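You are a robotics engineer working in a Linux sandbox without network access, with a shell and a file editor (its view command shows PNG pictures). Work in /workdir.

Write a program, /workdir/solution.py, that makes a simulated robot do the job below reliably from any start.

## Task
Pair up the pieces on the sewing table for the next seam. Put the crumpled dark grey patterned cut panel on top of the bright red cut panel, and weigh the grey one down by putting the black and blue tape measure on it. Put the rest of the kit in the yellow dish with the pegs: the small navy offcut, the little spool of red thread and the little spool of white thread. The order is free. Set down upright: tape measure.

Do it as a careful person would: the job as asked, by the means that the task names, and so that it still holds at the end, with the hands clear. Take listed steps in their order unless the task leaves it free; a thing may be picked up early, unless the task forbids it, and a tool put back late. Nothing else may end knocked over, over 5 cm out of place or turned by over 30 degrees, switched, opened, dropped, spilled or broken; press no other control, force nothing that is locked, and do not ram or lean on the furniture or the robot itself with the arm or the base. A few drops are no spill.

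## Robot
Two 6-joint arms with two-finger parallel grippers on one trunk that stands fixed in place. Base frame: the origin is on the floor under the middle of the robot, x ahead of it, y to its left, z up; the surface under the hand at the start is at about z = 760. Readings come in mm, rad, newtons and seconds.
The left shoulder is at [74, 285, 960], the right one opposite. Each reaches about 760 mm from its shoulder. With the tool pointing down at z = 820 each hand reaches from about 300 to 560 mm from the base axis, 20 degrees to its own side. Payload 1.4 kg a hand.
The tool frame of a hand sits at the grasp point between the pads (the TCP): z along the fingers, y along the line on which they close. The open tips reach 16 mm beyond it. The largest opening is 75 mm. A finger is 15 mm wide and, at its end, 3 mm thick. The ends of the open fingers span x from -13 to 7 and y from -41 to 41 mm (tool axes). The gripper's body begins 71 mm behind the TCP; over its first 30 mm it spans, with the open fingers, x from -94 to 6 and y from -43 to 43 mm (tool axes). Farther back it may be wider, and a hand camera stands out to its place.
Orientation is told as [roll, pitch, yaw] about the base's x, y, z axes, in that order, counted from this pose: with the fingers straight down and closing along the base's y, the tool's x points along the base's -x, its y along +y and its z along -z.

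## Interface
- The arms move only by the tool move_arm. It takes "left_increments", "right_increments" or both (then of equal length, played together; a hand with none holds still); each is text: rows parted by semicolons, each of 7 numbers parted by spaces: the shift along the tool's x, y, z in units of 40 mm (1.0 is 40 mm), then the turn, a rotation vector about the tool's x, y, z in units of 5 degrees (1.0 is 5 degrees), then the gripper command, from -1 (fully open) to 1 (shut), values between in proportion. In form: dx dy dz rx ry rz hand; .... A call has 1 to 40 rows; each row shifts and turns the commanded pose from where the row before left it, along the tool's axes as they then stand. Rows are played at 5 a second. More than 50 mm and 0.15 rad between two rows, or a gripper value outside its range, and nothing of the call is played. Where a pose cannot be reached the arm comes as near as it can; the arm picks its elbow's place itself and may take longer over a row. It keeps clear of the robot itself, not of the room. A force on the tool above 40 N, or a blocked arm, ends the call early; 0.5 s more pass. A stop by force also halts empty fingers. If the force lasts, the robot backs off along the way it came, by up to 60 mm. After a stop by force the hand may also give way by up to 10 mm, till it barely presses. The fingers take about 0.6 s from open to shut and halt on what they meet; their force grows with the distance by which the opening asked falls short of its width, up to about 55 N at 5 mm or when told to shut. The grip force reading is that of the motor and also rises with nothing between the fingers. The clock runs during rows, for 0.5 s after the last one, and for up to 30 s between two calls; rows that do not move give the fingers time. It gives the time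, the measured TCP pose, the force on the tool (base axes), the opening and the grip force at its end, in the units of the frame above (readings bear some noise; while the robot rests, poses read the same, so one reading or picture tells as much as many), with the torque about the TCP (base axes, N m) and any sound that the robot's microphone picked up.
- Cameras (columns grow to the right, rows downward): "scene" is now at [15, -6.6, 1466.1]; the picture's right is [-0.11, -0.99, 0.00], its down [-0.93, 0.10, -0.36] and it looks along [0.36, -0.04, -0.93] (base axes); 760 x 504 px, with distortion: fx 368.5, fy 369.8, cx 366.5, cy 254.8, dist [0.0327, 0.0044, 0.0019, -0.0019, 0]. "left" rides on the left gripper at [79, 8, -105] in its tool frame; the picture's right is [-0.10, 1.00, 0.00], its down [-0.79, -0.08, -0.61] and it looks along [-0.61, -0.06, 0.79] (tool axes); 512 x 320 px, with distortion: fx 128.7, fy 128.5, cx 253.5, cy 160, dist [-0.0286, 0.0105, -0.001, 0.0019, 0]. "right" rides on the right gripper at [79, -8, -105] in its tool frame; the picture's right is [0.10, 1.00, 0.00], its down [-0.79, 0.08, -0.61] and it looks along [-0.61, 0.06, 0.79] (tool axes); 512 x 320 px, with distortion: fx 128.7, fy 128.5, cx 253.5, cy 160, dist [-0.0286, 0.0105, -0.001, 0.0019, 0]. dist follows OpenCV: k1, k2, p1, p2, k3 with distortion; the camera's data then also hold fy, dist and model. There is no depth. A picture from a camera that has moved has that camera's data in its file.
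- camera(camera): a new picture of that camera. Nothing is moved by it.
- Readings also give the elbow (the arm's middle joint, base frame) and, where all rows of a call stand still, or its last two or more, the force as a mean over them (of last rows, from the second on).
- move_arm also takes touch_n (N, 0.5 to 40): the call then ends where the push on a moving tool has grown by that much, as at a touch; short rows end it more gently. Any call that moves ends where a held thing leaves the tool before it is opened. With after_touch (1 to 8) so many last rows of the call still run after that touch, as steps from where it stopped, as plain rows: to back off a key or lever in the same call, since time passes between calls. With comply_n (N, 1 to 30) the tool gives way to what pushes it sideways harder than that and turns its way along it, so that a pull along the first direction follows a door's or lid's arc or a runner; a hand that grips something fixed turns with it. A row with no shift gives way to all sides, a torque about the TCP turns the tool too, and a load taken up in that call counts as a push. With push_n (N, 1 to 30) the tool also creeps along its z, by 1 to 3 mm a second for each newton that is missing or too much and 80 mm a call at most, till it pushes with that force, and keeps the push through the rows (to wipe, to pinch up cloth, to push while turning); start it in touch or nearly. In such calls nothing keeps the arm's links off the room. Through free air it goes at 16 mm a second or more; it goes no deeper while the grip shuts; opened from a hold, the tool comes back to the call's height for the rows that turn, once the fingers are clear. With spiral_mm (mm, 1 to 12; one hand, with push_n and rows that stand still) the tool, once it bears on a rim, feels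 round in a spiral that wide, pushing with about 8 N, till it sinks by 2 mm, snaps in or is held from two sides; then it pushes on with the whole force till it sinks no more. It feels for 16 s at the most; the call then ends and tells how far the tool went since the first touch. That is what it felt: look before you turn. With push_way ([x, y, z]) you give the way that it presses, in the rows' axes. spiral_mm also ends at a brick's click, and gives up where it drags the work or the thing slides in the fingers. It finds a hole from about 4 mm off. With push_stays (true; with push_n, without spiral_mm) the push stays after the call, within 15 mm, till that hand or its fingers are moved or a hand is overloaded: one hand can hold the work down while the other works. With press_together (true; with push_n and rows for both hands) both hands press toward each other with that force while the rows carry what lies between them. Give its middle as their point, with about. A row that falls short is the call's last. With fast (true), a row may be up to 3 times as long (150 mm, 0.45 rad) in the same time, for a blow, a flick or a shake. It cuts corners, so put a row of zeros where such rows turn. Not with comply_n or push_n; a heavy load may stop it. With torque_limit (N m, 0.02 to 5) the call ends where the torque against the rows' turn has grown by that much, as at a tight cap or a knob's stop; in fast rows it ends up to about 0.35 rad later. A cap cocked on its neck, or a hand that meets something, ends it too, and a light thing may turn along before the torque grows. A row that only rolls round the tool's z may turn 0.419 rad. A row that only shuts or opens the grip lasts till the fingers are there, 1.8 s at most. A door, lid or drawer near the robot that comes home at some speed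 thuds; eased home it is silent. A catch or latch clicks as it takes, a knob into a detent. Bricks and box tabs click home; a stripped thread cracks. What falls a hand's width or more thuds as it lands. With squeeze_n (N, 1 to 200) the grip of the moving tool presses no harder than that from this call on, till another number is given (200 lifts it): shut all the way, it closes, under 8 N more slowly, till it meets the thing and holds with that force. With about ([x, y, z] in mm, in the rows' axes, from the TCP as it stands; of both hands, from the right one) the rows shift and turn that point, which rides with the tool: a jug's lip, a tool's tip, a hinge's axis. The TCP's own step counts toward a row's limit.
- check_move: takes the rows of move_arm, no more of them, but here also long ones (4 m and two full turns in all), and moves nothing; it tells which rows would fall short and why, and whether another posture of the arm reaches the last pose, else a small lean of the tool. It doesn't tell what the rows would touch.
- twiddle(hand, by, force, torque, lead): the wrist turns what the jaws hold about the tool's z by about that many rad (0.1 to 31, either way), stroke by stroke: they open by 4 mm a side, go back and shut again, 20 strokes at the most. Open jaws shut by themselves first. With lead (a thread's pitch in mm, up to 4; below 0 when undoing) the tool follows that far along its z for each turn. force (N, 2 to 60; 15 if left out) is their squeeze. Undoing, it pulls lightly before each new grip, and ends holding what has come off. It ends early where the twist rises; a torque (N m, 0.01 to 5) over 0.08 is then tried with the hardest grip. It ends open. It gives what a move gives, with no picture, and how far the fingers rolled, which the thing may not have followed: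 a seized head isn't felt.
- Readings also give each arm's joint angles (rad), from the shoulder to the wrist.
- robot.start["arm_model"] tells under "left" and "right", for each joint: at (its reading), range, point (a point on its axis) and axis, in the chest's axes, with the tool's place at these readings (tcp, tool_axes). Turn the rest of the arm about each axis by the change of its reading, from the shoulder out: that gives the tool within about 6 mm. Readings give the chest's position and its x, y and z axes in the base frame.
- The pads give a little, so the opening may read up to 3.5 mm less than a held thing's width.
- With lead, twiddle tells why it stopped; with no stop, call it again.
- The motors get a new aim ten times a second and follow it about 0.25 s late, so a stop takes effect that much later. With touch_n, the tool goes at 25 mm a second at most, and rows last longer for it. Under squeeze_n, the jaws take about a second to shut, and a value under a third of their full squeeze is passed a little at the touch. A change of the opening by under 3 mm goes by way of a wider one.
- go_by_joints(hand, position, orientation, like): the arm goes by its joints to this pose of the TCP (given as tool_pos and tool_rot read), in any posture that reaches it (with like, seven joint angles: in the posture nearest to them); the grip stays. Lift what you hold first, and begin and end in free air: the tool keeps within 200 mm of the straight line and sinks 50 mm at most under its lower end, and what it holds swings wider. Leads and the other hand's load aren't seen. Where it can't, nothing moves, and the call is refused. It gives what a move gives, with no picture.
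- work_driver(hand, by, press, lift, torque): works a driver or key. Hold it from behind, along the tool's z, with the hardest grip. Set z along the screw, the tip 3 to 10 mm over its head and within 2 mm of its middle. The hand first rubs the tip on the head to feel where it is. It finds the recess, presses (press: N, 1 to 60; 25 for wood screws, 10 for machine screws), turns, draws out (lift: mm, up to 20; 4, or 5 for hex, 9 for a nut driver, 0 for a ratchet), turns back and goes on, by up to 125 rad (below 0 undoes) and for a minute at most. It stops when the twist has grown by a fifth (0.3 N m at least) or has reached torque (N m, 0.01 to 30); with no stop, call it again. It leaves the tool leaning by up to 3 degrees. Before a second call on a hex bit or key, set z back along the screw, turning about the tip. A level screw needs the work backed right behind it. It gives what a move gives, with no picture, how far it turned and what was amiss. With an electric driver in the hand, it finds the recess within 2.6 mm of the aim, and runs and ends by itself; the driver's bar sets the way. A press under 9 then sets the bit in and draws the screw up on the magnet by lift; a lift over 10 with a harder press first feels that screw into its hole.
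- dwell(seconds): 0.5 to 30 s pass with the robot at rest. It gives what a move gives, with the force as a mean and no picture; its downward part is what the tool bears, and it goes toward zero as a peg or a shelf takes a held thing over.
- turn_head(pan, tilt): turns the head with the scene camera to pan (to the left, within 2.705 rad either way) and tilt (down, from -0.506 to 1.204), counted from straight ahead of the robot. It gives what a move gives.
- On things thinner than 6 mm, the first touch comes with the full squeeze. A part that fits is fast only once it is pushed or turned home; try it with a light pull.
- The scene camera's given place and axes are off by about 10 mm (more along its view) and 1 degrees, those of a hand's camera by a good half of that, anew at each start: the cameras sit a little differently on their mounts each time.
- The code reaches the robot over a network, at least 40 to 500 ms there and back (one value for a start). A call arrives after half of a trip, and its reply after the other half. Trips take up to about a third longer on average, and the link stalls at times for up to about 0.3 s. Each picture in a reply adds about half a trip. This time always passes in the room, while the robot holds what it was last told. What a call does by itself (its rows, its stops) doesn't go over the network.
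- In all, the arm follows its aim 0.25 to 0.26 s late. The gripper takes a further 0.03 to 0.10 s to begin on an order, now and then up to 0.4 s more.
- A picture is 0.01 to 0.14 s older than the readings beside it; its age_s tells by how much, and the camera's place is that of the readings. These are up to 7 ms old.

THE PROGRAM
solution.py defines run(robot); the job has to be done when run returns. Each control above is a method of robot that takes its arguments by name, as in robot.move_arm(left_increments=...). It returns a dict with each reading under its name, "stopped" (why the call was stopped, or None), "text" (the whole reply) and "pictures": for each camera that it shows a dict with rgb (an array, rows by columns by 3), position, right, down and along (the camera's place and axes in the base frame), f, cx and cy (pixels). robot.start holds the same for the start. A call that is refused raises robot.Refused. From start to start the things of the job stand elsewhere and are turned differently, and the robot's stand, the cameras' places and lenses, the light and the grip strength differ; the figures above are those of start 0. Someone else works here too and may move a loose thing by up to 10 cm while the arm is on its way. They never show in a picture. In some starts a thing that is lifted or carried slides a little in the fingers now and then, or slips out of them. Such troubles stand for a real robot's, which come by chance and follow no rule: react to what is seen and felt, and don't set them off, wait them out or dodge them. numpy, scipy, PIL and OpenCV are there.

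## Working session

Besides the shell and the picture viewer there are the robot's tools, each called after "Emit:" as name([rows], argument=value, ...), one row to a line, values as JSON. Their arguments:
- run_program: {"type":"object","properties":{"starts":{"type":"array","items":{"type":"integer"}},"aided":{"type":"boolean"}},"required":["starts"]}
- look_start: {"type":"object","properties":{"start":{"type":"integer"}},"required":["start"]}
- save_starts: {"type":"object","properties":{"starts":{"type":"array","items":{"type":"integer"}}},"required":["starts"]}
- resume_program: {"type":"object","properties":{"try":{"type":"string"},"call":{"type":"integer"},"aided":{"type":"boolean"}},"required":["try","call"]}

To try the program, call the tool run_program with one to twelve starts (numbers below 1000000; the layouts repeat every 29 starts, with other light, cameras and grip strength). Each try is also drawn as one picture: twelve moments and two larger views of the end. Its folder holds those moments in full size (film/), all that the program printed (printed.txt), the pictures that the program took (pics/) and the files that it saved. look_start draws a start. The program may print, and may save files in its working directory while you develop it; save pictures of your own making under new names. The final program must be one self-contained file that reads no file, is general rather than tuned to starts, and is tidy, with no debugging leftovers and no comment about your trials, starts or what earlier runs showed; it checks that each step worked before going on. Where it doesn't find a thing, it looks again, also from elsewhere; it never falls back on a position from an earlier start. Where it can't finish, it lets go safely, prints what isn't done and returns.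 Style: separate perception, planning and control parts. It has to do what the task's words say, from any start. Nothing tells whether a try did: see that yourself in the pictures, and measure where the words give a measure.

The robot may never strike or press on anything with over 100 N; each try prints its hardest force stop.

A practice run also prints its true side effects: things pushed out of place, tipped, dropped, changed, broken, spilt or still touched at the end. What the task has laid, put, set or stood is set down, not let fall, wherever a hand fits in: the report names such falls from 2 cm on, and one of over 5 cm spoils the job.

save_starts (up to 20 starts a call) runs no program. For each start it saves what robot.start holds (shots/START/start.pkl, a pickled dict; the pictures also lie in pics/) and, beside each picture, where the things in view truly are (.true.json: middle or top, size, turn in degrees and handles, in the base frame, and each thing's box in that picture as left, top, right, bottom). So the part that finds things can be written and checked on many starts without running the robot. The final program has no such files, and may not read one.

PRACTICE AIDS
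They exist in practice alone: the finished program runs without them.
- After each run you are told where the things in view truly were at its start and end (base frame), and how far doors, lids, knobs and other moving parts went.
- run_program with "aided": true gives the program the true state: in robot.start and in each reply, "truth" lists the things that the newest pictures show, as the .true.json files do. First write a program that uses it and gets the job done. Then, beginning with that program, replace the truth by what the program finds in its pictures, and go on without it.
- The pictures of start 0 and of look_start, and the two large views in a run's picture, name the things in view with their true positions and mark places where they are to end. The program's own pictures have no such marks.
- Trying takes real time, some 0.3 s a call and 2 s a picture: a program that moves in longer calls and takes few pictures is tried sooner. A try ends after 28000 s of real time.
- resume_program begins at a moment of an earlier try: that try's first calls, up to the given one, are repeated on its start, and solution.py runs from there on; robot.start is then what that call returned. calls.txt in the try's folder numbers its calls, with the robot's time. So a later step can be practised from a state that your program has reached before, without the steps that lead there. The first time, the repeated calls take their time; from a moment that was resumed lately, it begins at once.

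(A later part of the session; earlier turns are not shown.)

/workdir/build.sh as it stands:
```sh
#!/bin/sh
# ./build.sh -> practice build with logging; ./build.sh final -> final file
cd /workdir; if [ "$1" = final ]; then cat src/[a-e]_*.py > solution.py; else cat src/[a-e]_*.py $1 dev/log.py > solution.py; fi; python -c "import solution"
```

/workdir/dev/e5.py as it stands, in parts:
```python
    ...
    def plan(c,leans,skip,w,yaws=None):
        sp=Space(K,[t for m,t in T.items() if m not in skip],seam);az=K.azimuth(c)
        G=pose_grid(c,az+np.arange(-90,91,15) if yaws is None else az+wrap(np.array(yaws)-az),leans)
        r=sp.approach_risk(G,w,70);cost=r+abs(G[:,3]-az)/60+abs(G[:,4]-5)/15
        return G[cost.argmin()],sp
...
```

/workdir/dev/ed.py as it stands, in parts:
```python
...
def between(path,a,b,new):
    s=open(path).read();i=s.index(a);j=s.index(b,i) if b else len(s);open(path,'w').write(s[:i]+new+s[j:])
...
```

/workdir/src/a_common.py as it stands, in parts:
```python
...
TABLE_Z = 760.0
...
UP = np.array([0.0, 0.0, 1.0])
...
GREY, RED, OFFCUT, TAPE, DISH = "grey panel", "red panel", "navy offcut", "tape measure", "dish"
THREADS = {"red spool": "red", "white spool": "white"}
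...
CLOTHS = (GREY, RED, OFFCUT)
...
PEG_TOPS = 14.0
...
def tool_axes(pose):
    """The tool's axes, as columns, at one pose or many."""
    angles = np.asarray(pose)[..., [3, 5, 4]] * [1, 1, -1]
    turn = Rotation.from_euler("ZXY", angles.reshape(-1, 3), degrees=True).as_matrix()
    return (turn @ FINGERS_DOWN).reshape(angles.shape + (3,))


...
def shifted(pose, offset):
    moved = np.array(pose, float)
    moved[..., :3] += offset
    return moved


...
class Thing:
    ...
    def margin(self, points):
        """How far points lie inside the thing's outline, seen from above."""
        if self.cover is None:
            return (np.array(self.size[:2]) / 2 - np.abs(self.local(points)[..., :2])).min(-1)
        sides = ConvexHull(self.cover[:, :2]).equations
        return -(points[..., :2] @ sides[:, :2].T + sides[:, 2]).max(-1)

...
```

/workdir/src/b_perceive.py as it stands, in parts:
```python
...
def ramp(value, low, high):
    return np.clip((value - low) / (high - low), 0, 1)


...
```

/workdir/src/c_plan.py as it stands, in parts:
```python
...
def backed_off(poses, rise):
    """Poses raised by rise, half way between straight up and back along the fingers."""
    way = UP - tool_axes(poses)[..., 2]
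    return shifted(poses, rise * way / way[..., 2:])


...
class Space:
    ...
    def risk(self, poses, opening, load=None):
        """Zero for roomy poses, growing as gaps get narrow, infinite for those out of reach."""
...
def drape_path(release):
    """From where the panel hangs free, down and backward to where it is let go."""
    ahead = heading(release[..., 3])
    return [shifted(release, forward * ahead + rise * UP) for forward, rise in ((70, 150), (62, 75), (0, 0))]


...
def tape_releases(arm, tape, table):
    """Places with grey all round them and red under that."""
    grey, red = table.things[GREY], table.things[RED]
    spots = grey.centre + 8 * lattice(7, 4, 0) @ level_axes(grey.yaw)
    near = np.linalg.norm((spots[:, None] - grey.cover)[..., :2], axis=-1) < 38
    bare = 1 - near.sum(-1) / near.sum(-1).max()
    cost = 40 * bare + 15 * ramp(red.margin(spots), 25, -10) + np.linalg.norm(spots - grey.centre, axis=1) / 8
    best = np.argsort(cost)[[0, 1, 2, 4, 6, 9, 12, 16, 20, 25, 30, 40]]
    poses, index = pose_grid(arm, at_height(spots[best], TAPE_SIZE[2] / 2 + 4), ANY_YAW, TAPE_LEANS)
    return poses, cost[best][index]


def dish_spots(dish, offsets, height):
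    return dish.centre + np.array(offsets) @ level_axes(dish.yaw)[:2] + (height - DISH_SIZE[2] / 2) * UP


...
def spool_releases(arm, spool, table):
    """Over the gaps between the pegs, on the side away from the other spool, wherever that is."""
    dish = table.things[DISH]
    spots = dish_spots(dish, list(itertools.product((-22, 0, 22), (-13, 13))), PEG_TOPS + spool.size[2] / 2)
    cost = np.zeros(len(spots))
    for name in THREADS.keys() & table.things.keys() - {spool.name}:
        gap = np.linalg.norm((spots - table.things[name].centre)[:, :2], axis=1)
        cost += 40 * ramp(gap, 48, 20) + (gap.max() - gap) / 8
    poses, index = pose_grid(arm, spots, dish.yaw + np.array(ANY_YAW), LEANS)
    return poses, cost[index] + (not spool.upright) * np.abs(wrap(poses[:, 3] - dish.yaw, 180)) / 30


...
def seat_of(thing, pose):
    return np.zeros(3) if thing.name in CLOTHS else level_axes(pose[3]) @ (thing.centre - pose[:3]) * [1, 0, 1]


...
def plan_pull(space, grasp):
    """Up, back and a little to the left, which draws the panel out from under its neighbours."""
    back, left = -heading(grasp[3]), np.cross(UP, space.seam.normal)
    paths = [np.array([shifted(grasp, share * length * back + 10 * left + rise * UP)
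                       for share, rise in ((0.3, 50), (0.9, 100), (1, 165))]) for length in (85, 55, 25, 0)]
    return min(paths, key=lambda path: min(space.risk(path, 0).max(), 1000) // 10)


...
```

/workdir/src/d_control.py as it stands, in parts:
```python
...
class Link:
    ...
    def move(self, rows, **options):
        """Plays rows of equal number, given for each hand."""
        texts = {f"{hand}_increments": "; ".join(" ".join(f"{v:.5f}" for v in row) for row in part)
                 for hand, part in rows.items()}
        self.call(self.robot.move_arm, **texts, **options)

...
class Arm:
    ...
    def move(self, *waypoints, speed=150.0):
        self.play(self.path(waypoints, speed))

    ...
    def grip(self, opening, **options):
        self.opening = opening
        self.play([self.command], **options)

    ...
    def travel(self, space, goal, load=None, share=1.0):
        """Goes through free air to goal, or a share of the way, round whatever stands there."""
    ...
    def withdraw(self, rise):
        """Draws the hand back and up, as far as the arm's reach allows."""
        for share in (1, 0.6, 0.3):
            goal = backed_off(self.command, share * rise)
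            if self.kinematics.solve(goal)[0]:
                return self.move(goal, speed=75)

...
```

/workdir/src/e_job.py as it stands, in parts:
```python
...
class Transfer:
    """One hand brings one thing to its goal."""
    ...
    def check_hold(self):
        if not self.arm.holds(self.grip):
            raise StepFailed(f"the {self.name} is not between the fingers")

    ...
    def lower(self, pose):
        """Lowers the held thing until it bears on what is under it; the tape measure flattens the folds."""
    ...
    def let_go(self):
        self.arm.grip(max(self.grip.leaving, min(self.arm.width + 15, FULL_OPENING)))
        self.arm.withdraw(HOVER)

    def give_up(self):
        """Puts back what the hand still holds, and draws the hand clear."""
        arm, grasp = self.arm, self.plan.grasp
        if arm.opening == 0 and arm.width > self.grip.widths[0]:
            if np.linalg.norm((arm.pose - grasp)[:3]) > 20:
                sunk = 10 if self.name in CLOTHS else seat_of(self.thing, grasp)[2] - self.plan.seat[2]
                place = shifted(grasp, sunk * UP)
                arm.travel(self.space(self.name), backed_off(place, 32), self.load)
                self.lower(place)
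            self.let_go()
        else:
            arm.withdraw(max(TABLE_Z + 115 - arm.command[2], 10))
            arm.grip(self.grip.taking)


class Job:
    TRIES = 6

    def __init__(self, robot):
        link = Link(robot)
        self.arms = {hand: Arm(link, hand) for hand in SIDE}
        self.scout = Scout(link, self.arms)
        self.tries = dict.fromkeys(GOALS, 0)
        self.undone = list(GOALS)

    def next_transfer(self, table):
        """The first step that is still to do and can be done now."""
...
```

View /workdir/view/a.png

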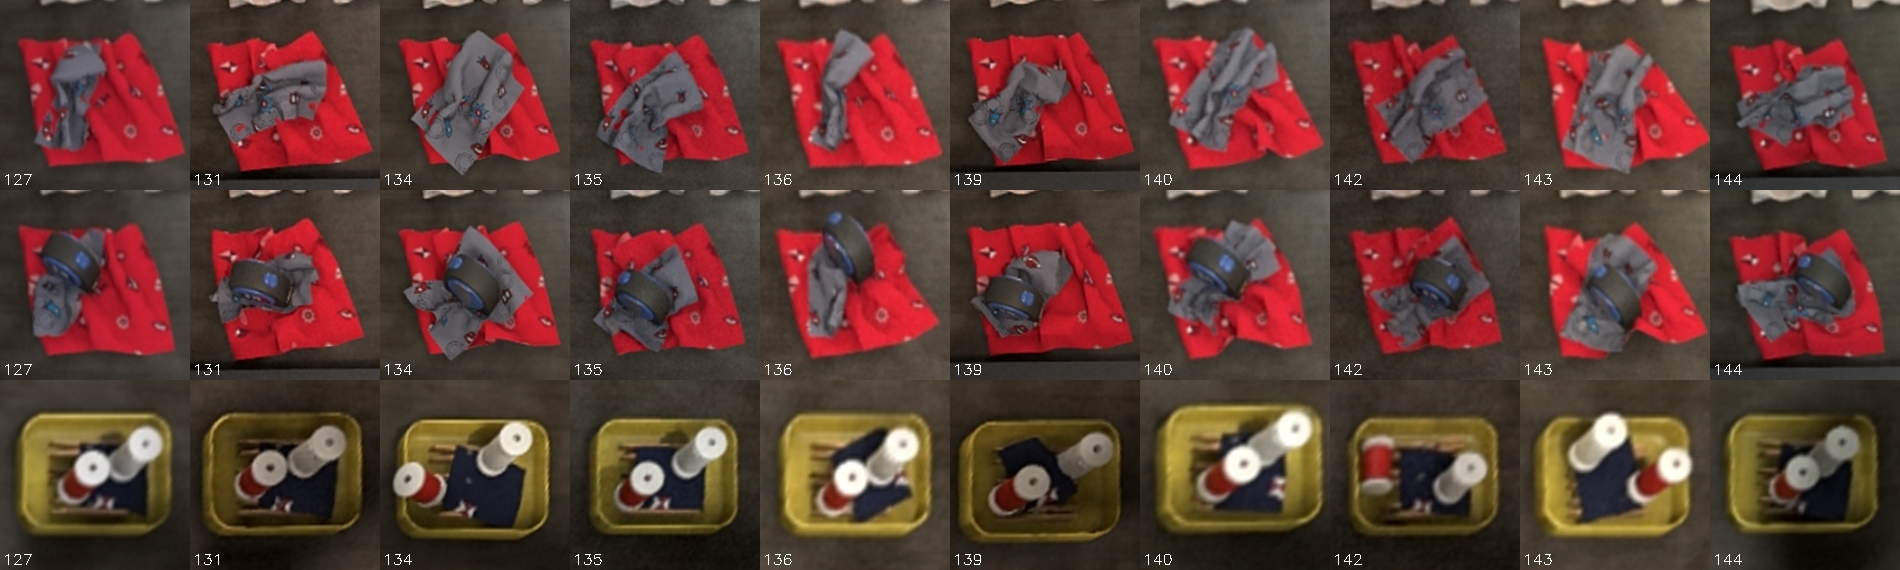

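```bash
cd /workdir && export OMP_NUM_THREADS=1 && python - <<'E'
from dev.ed import *
sub(C,'''    cost = 40 * bare + 15 * ramp(red.margin(spots), 25, -10) + np.linalg.norm(spots - grey.centre, axis=1) / 8
''','''    off_centre = np.linalg.norm(spots - grey.centre, axis=1)
    cost = 30 * bare + 15 * ramp(red.margin(spots), 25, -10) + off_centre / 8 + (off_centre / 9)**2
''')
between(C,'    spots = dish_spots(dish, list(itertools.product((-22','    for name in THREADS.keys()','''    offsets = np.array(list(itertools.product((-23, -17, 0, 17, 23), (-12, 12))))
    spots = dish_spots(dish, offsets, PEG_TOPS + spool.size[2] / 2)
    cost = 3.0 * (np.abs(offsets[:, 0]) > 20)
''')
between(E,'    def give_up','class Job','''    def give_up(self):
        """Sets down what the hand still holds, and draws the hand clear."""
        arm = self.arm
        if arm.opening == 0 and arm.width > self.grip.widths[0]:
            try:
                if np.linalg.norm((arm.pose - self.plan.grasp)[:3]) > 15:
                    self.lower(self.go_back())
            finally:
                self.let_go()
        else:
            arm.withdraw(max(TABLE_Z + 115 - arm.command[2], 10))
            arm.grip(self.grip.taking)

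    def go_back(self):
        """Carries the thing back if there is a way; gives the pose at which to set it down."""
        grasp = self.plan.grasp
        sunk = 10 if self.name in CLOTHS else seat_of(self.thing, grasp)[2] - self.plan.seat[2]
        place = shifted(grasp, sunk * UP)
        try:
            self.arm.travel(self.space(self.name), backed_off(place, 32), self.load)
        except StepFailed:
            place = shifted(self.arm.command, (place - self.arm.command)[2] * UP)
        return place


''')
E
cat > dev/e_trouble.py <<'E'

# practice only: provoke the recoveries
_n={}
def _first(k):
    _n[k]=_n.get(k,0)+1; return _n[k]
_app=Transfer.approach
def _app2(s,share=1.0):
    if _first(s.name)==1:
        if s.name==OFFCUT:
            _app(s,0.3); s.arm.grip(40); s.arm.grip(0)
        else:
            p=s.arm.command.copy();sp=s.space(s.name)
            p=min([np.array([*p[:5],r]) for r in(58,-58)],key=lambda p:sp.risk(p[None],75)[0])
            s.arm.move(p); s.arm.grip(75); s.arm.move(shifted(p,-60*tool_axes(p)[:,2])); p=s.arm.command.copy();p[5]=0; s.arm.move(shifted(p,40*UP)); s.arm.grip(0)
    _app(s,share)
Transfer.approach=_app2
_dr=Transfer.drape
def _dr2(s):
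    if _first('grey')==1:
        space=s.space(*CLOTHS);s.arm.move(*plan_pull(space,s.plan.grasp),speed=90);s.arm.travel(space,drape_path(s.plan.release)[0],s.load,0.4);s.arm.grip(40);s.arm.grip(0);s.check_hold()
    _dr(s)
Transfer.drape=_dr2
E
./build.sh dev/e_trouble.py
```

```text
(no output)
```

Emit:
run_program(starts=[206,210], aided=true)

```text
start 206: the program ran to its end; ended at 569 s after 261 calls; force stops 0; side effects: tape measure tipped; shorts was pushed out of place; tape measure was let fall 2 cm into its place; picture: runs/018_start206/film.png
truly, at the start (base frame, mm): grey cut panel middle [632.0, 131.0, 769.0], its own corners [[555.0, 182.0, 760.0], [550.0, 80.0, 760.0], [703.0, 84.0, 760.0], [715.0, 165.0, 761.0]], 59% lying open; red cut panel middle [382.0, 30.0, 770.0], its own corners [[297.0, 83.0, 760.0], [313.0, -93.0, 760.0], [473.0, -21.0, 761.0], [466.0, 112.0, 760.0]], 55% lying open; tape measure middle [473.0, -198.0, 793.0], turned 78.0 degrees; navy offcut middle [340.0, -193.0, 762.0], its own corners [[302.0, -164.0, 760.0], [308.0, -223.0, 762.0], [377.0, -223.0, 760.0], [371.0, -165.0, 767.0]], 100% lying open; peg dish middle [348.0, -330.0, 772.0], turned -90.0 degrees; thread spool middle [467.0, -313.0, 781.0], turned 29.0 degrees; thread spool middle [535.0, -307.0, 781.0], turned 26.0 degrees; clothes peg middle [322.0, -330.0, 769.0], turned -90.0 degrees; clothes peg middle [348.0, -330.0, 769.0], turned -90.0 degrees; clothes peg middle [374.0, -330.0, 769.0], turned -90.0 degrees; left needle tension knob middle [658.0, -453.0, 1031.0], turned to 90.0 degrees (shut 0.0, open 180.0); middle needle tension knob middle [658.0, -475.0, 979.0], turned to 90.0 degrees (shut 0.0, open 180.0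); phone middle [655.0, -274.0, 818.0], turned 90.0 degrees; right needle tension knob middle [664.0, -495.0, 936.0], turned to 90.0 degrees (shut 0.0, open 180.0); folded steel cover middle [643.0, -378.0, 764.0], turned -90.0 degrees; spreader tension knob middle [663.0, -508.0, 889.0], turned to 90.0 degrees (shut 0.0, open 180.0)
truly, at the end (base frame, mm): grey cut panel middle [371.0, 34.0, 780.0], its own corners [[371.0, -37.0, 783.0], [440.0, 15.0, 776.0], [373.0, 67.0, 785.0], [288.0, 50.0, 781.0]], 57% lying open; red cut panel middle [356.0, 52.0, 764.0], its own corners [[278.0, 76.0, 760.0], [303.0, -76.0, 760.0], [405.0, 39.0, 764.0], [446.0, 123.0, 760.0]], 50% lying open; tape measure middle [405.0, 9.0, 780.0], turned 47.0 degrees; navy offcut middle [351.0, -327.0, 776.0], its own corners [[334.0, -304.0, 770.0], [319.0, -343.0, 778.0], [384.0, -356.0, 774.0], [370.0, -310.0, 774.0]], 66% lying open; peg dish middle [348.0, -330.0, 772.0], turned -90.0 degrees; thread spool middle [337.0, -361.0, 782.0], turned 7.0 degrees; thread spool middle [364.0, -316.0, 797.0], turned 55.0 degrees; clothes peg middle [322.0, -330.0, 769.0], turned -90.0 degrees; clothes peg middle [348.0, -330.0, 769.0], turned -90.0 degrees; motor switch middle [255.0, -732.0, 670.0], turned to -0.0 degrees (shut 0.0, open 44.0); clothes peg middle [374.0, -330.0, 769.0], turned -90.0 degrees; lamp switch middle [255.0, -788.0, 680.0], turned to 44.0 degrees (shut 0.0, open 44.0)
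truly, parts that move: left needle tension knob turns from 0 (shut) to 180 (open) degrees: 90 at the start, 90 to 90 on the way, 90 at the end; middle needle tension knob turns from 0 (shut) to 180 (open) degrees: 90 at the start, 90 to 90 on the way, 90 at the end; right needle tension knob turns from 0 (shut) to 180 (open) degrees: 90 at the start, 90 to 90 on the way, 90 at the end; spreader tension knob turns from 0 (shut) to 180 (open) degrees: 90 at the start, 90 to 90 on the way, 90 at the end; motor switch turns from 0 (shut) to 44 (open) degrees: -0 at the start, -0 to -0 on the way, -0 at the end; lamp switch turns from 0 (shut) to 44 (open) degrees: 44 at the start, 44 to 44 on the way, 44 at the end; looper cover door turns from 0 (shut) to 80 (open) degrees: -0 at the start, -0 to -0 on the way, -0 at the end; needle bar slides from 0 (shut) to 18 (open) mm: 0 at the start, 0 to 0 on the way, 0 at the end
Looking again: the navy offcut is not between the fingers
Looking again: the grey panel is not between the fingers
Looking again: the left arm fell short
Looking again: the tape measure is not between the fingers
Looking again: the left arm has no free way
Looking again: the left arm has no free way
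Looking again: the left arm has no free way
Looking again: the left arm has no free way
Looking again: the red spool is not between the fingers
Looking again: the white spool is not between the fingers
Not done: the tape measure is not on the grey panel.
real 1226

start 210: the program ran to its end; ended at 417 s after 192 calls; force stops 0; side effects: none; picture: runs/018_start210/film.png
truly, at the start (base frame, mm): grey cut panel middle [582.0, 181.0, 769.0], its own corners [[505.0, 232.0, 760.0], [500.0, 130.0, 760.0], [653.0, 134.0, 760.0], [665.0, 215.0, 761.0]], 59% lying open; red cut panel middle [332.0, 80.0, 770.0], its own corners [[247.0, 133.0, 760.0], [263.0, -43.0, 760.0], [423.0, 29.0, 761.0], [416.0, 162.0, 760.0]], 55% lying open; tape measure middle [452.0, -235.0, 793.0], turned -116.0 degrees; navy offcut middle [290.0, -143.0, 762.0], its own corners [[252.0, -114.0, 760.0], [258.0, -173.0, 762.0], [327.0, -173.0, 760.0], [321.0, -115.0, 767.0]], 100% lying open; peg dish middle [335.0, -444.0, 772.0], turned -90.0 degrees; thread spool middle [471.0, -376.0, 781.0], turned 74.0 degrees; thread spool middle [407.0, -636.0, 781.0], turned 147.0 degrees; clothes peg middle [335.0, -444.0, 769.0], turned -90.0 degrees; clothes peg middle [309.0, -444.0, 769.0], turned -90.0 degrees; clothes peg middle [361.0, -444.0, 769.0], turned -90.0 degrees; middle needle tension knob middle [608.0, -425.0, 979.0], turned to 90.0 degrees (shut 0.0, open 180.0); left needle tension knob middle [608.0, -403.0, 1031.0], turned to 90.0 degrees (shut 0.0, open 180.0); right needle tension knob middle [614.0, -445.0, 936.0], turned to 90.0 degrees (shut 0.0, open 180.0); spreader tension knob middle [613.0, -458.0, 889.0], turned to 90.0 degrees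 (shut 0.0, open 180.0); looper tension knob middle [604.0, -465.0, 851.0], turned to 90.0 degrees (shut 0.0, open 180.0); looper cover door middle [626.0, -346.0, 812.0], turned to -0.0 degrees (shut 0.0, open 80.0)
truly, at the end (base frame, mm): grey cut panel middle [419.0, 139.0, 768.0], its own corners [[357.0, 206.0, 760.0], [331.0, 113.0, 791.0], [458.0, 54.0, 790.0], [512.0, 177.0, 760.0]], 72% lying open; red cut panel middle [332.0, 81.0, 769.0], its own corners [[248.0, 136.0, 760.0], [263.0, -45.0, 760.0], [423.0, 29.0, 760.0], [416.0, 164.0, 760.0]], 57% lying open; tape measure middle [407.0, 143.0, 796.0], turned -130.0 degrees; navy offcut middle [340.0, -441.0, 771.0], its own corners [[336.0, -411.0, 764.0], [334.0, -468.0, 764.0], [368.0, -472.0, 776.0], [366.0, -412.0, 775.0]], 77% lying open; peg dish middle [335.0, -444.0, 772.0], turned -90.0 degrees; thread spool middle [314.0, -437.0, 778.0], turned 0.0 degrees; thread spool middle [360.0, -481.0, 782.0], turned -143.0 degrees; clothes peg middle [294.0, -445.0, 769.0], turned -90.0 degrees; clothes peg middle [340.0, -445.0, 769.0], turned -94.0 degrees; motor switch middle [205.0, -682.0, 670.0], turned to -0.0 degrees (shut 0.0, open 44.0); clothes peg middle [365.0, -444.0, 769.0], turned -93.0 degrees; lamp switch middle [205.0, -738.0, 680.0], turned to 44.0 degrees (shut 0.0, open 44.0)
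truly, parts that move: middle needle tension knob turns from 0 (shut) to 180 (open) degrees: 90 at the start, 90 to 90 on the way, 90 at the end; left needle tension knob turns from 0 (shut) to 180 (open) degrees: 90 at the start, 90 to 90 on the way, 90 at the end; right needle tension knob turns from 0 (shut) to 180 (open) degrees: 90 at the start, 90 to 90 on the way, 90 at the end; spreader tension knob turns from 0 (shut) to 180 (open) degrees: 90 at the start, 90 to 90 on the way, 90 at the end; looper tension knob turns from 0 (shut) to 180 (open) degrees: 90 at the start, 90 to 90 on the way, 90 at the end; looper cover door turns from 0 (shut) to 80 (open) degrees: -0 at the start, -0 to -0 on the way, -0 at the end; motor switch turns from 0 (shut) to 44 (open) degrees: -0 at the start, -0 to -0 on the way, -0 at the end; lamp switch turns from 0 (shut) to 44 (open) degrees: 44 at the start, 44 to 44 on the way, 44 at the end
Looking again: the navy offcut is not between the fingers
Looking again: the grey panel is not between the fingers
Looking again: the tape measure is not between the fingers
Looking again: the red spool is not between the fingers
Looking again: the right arm fell short
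real 676
```

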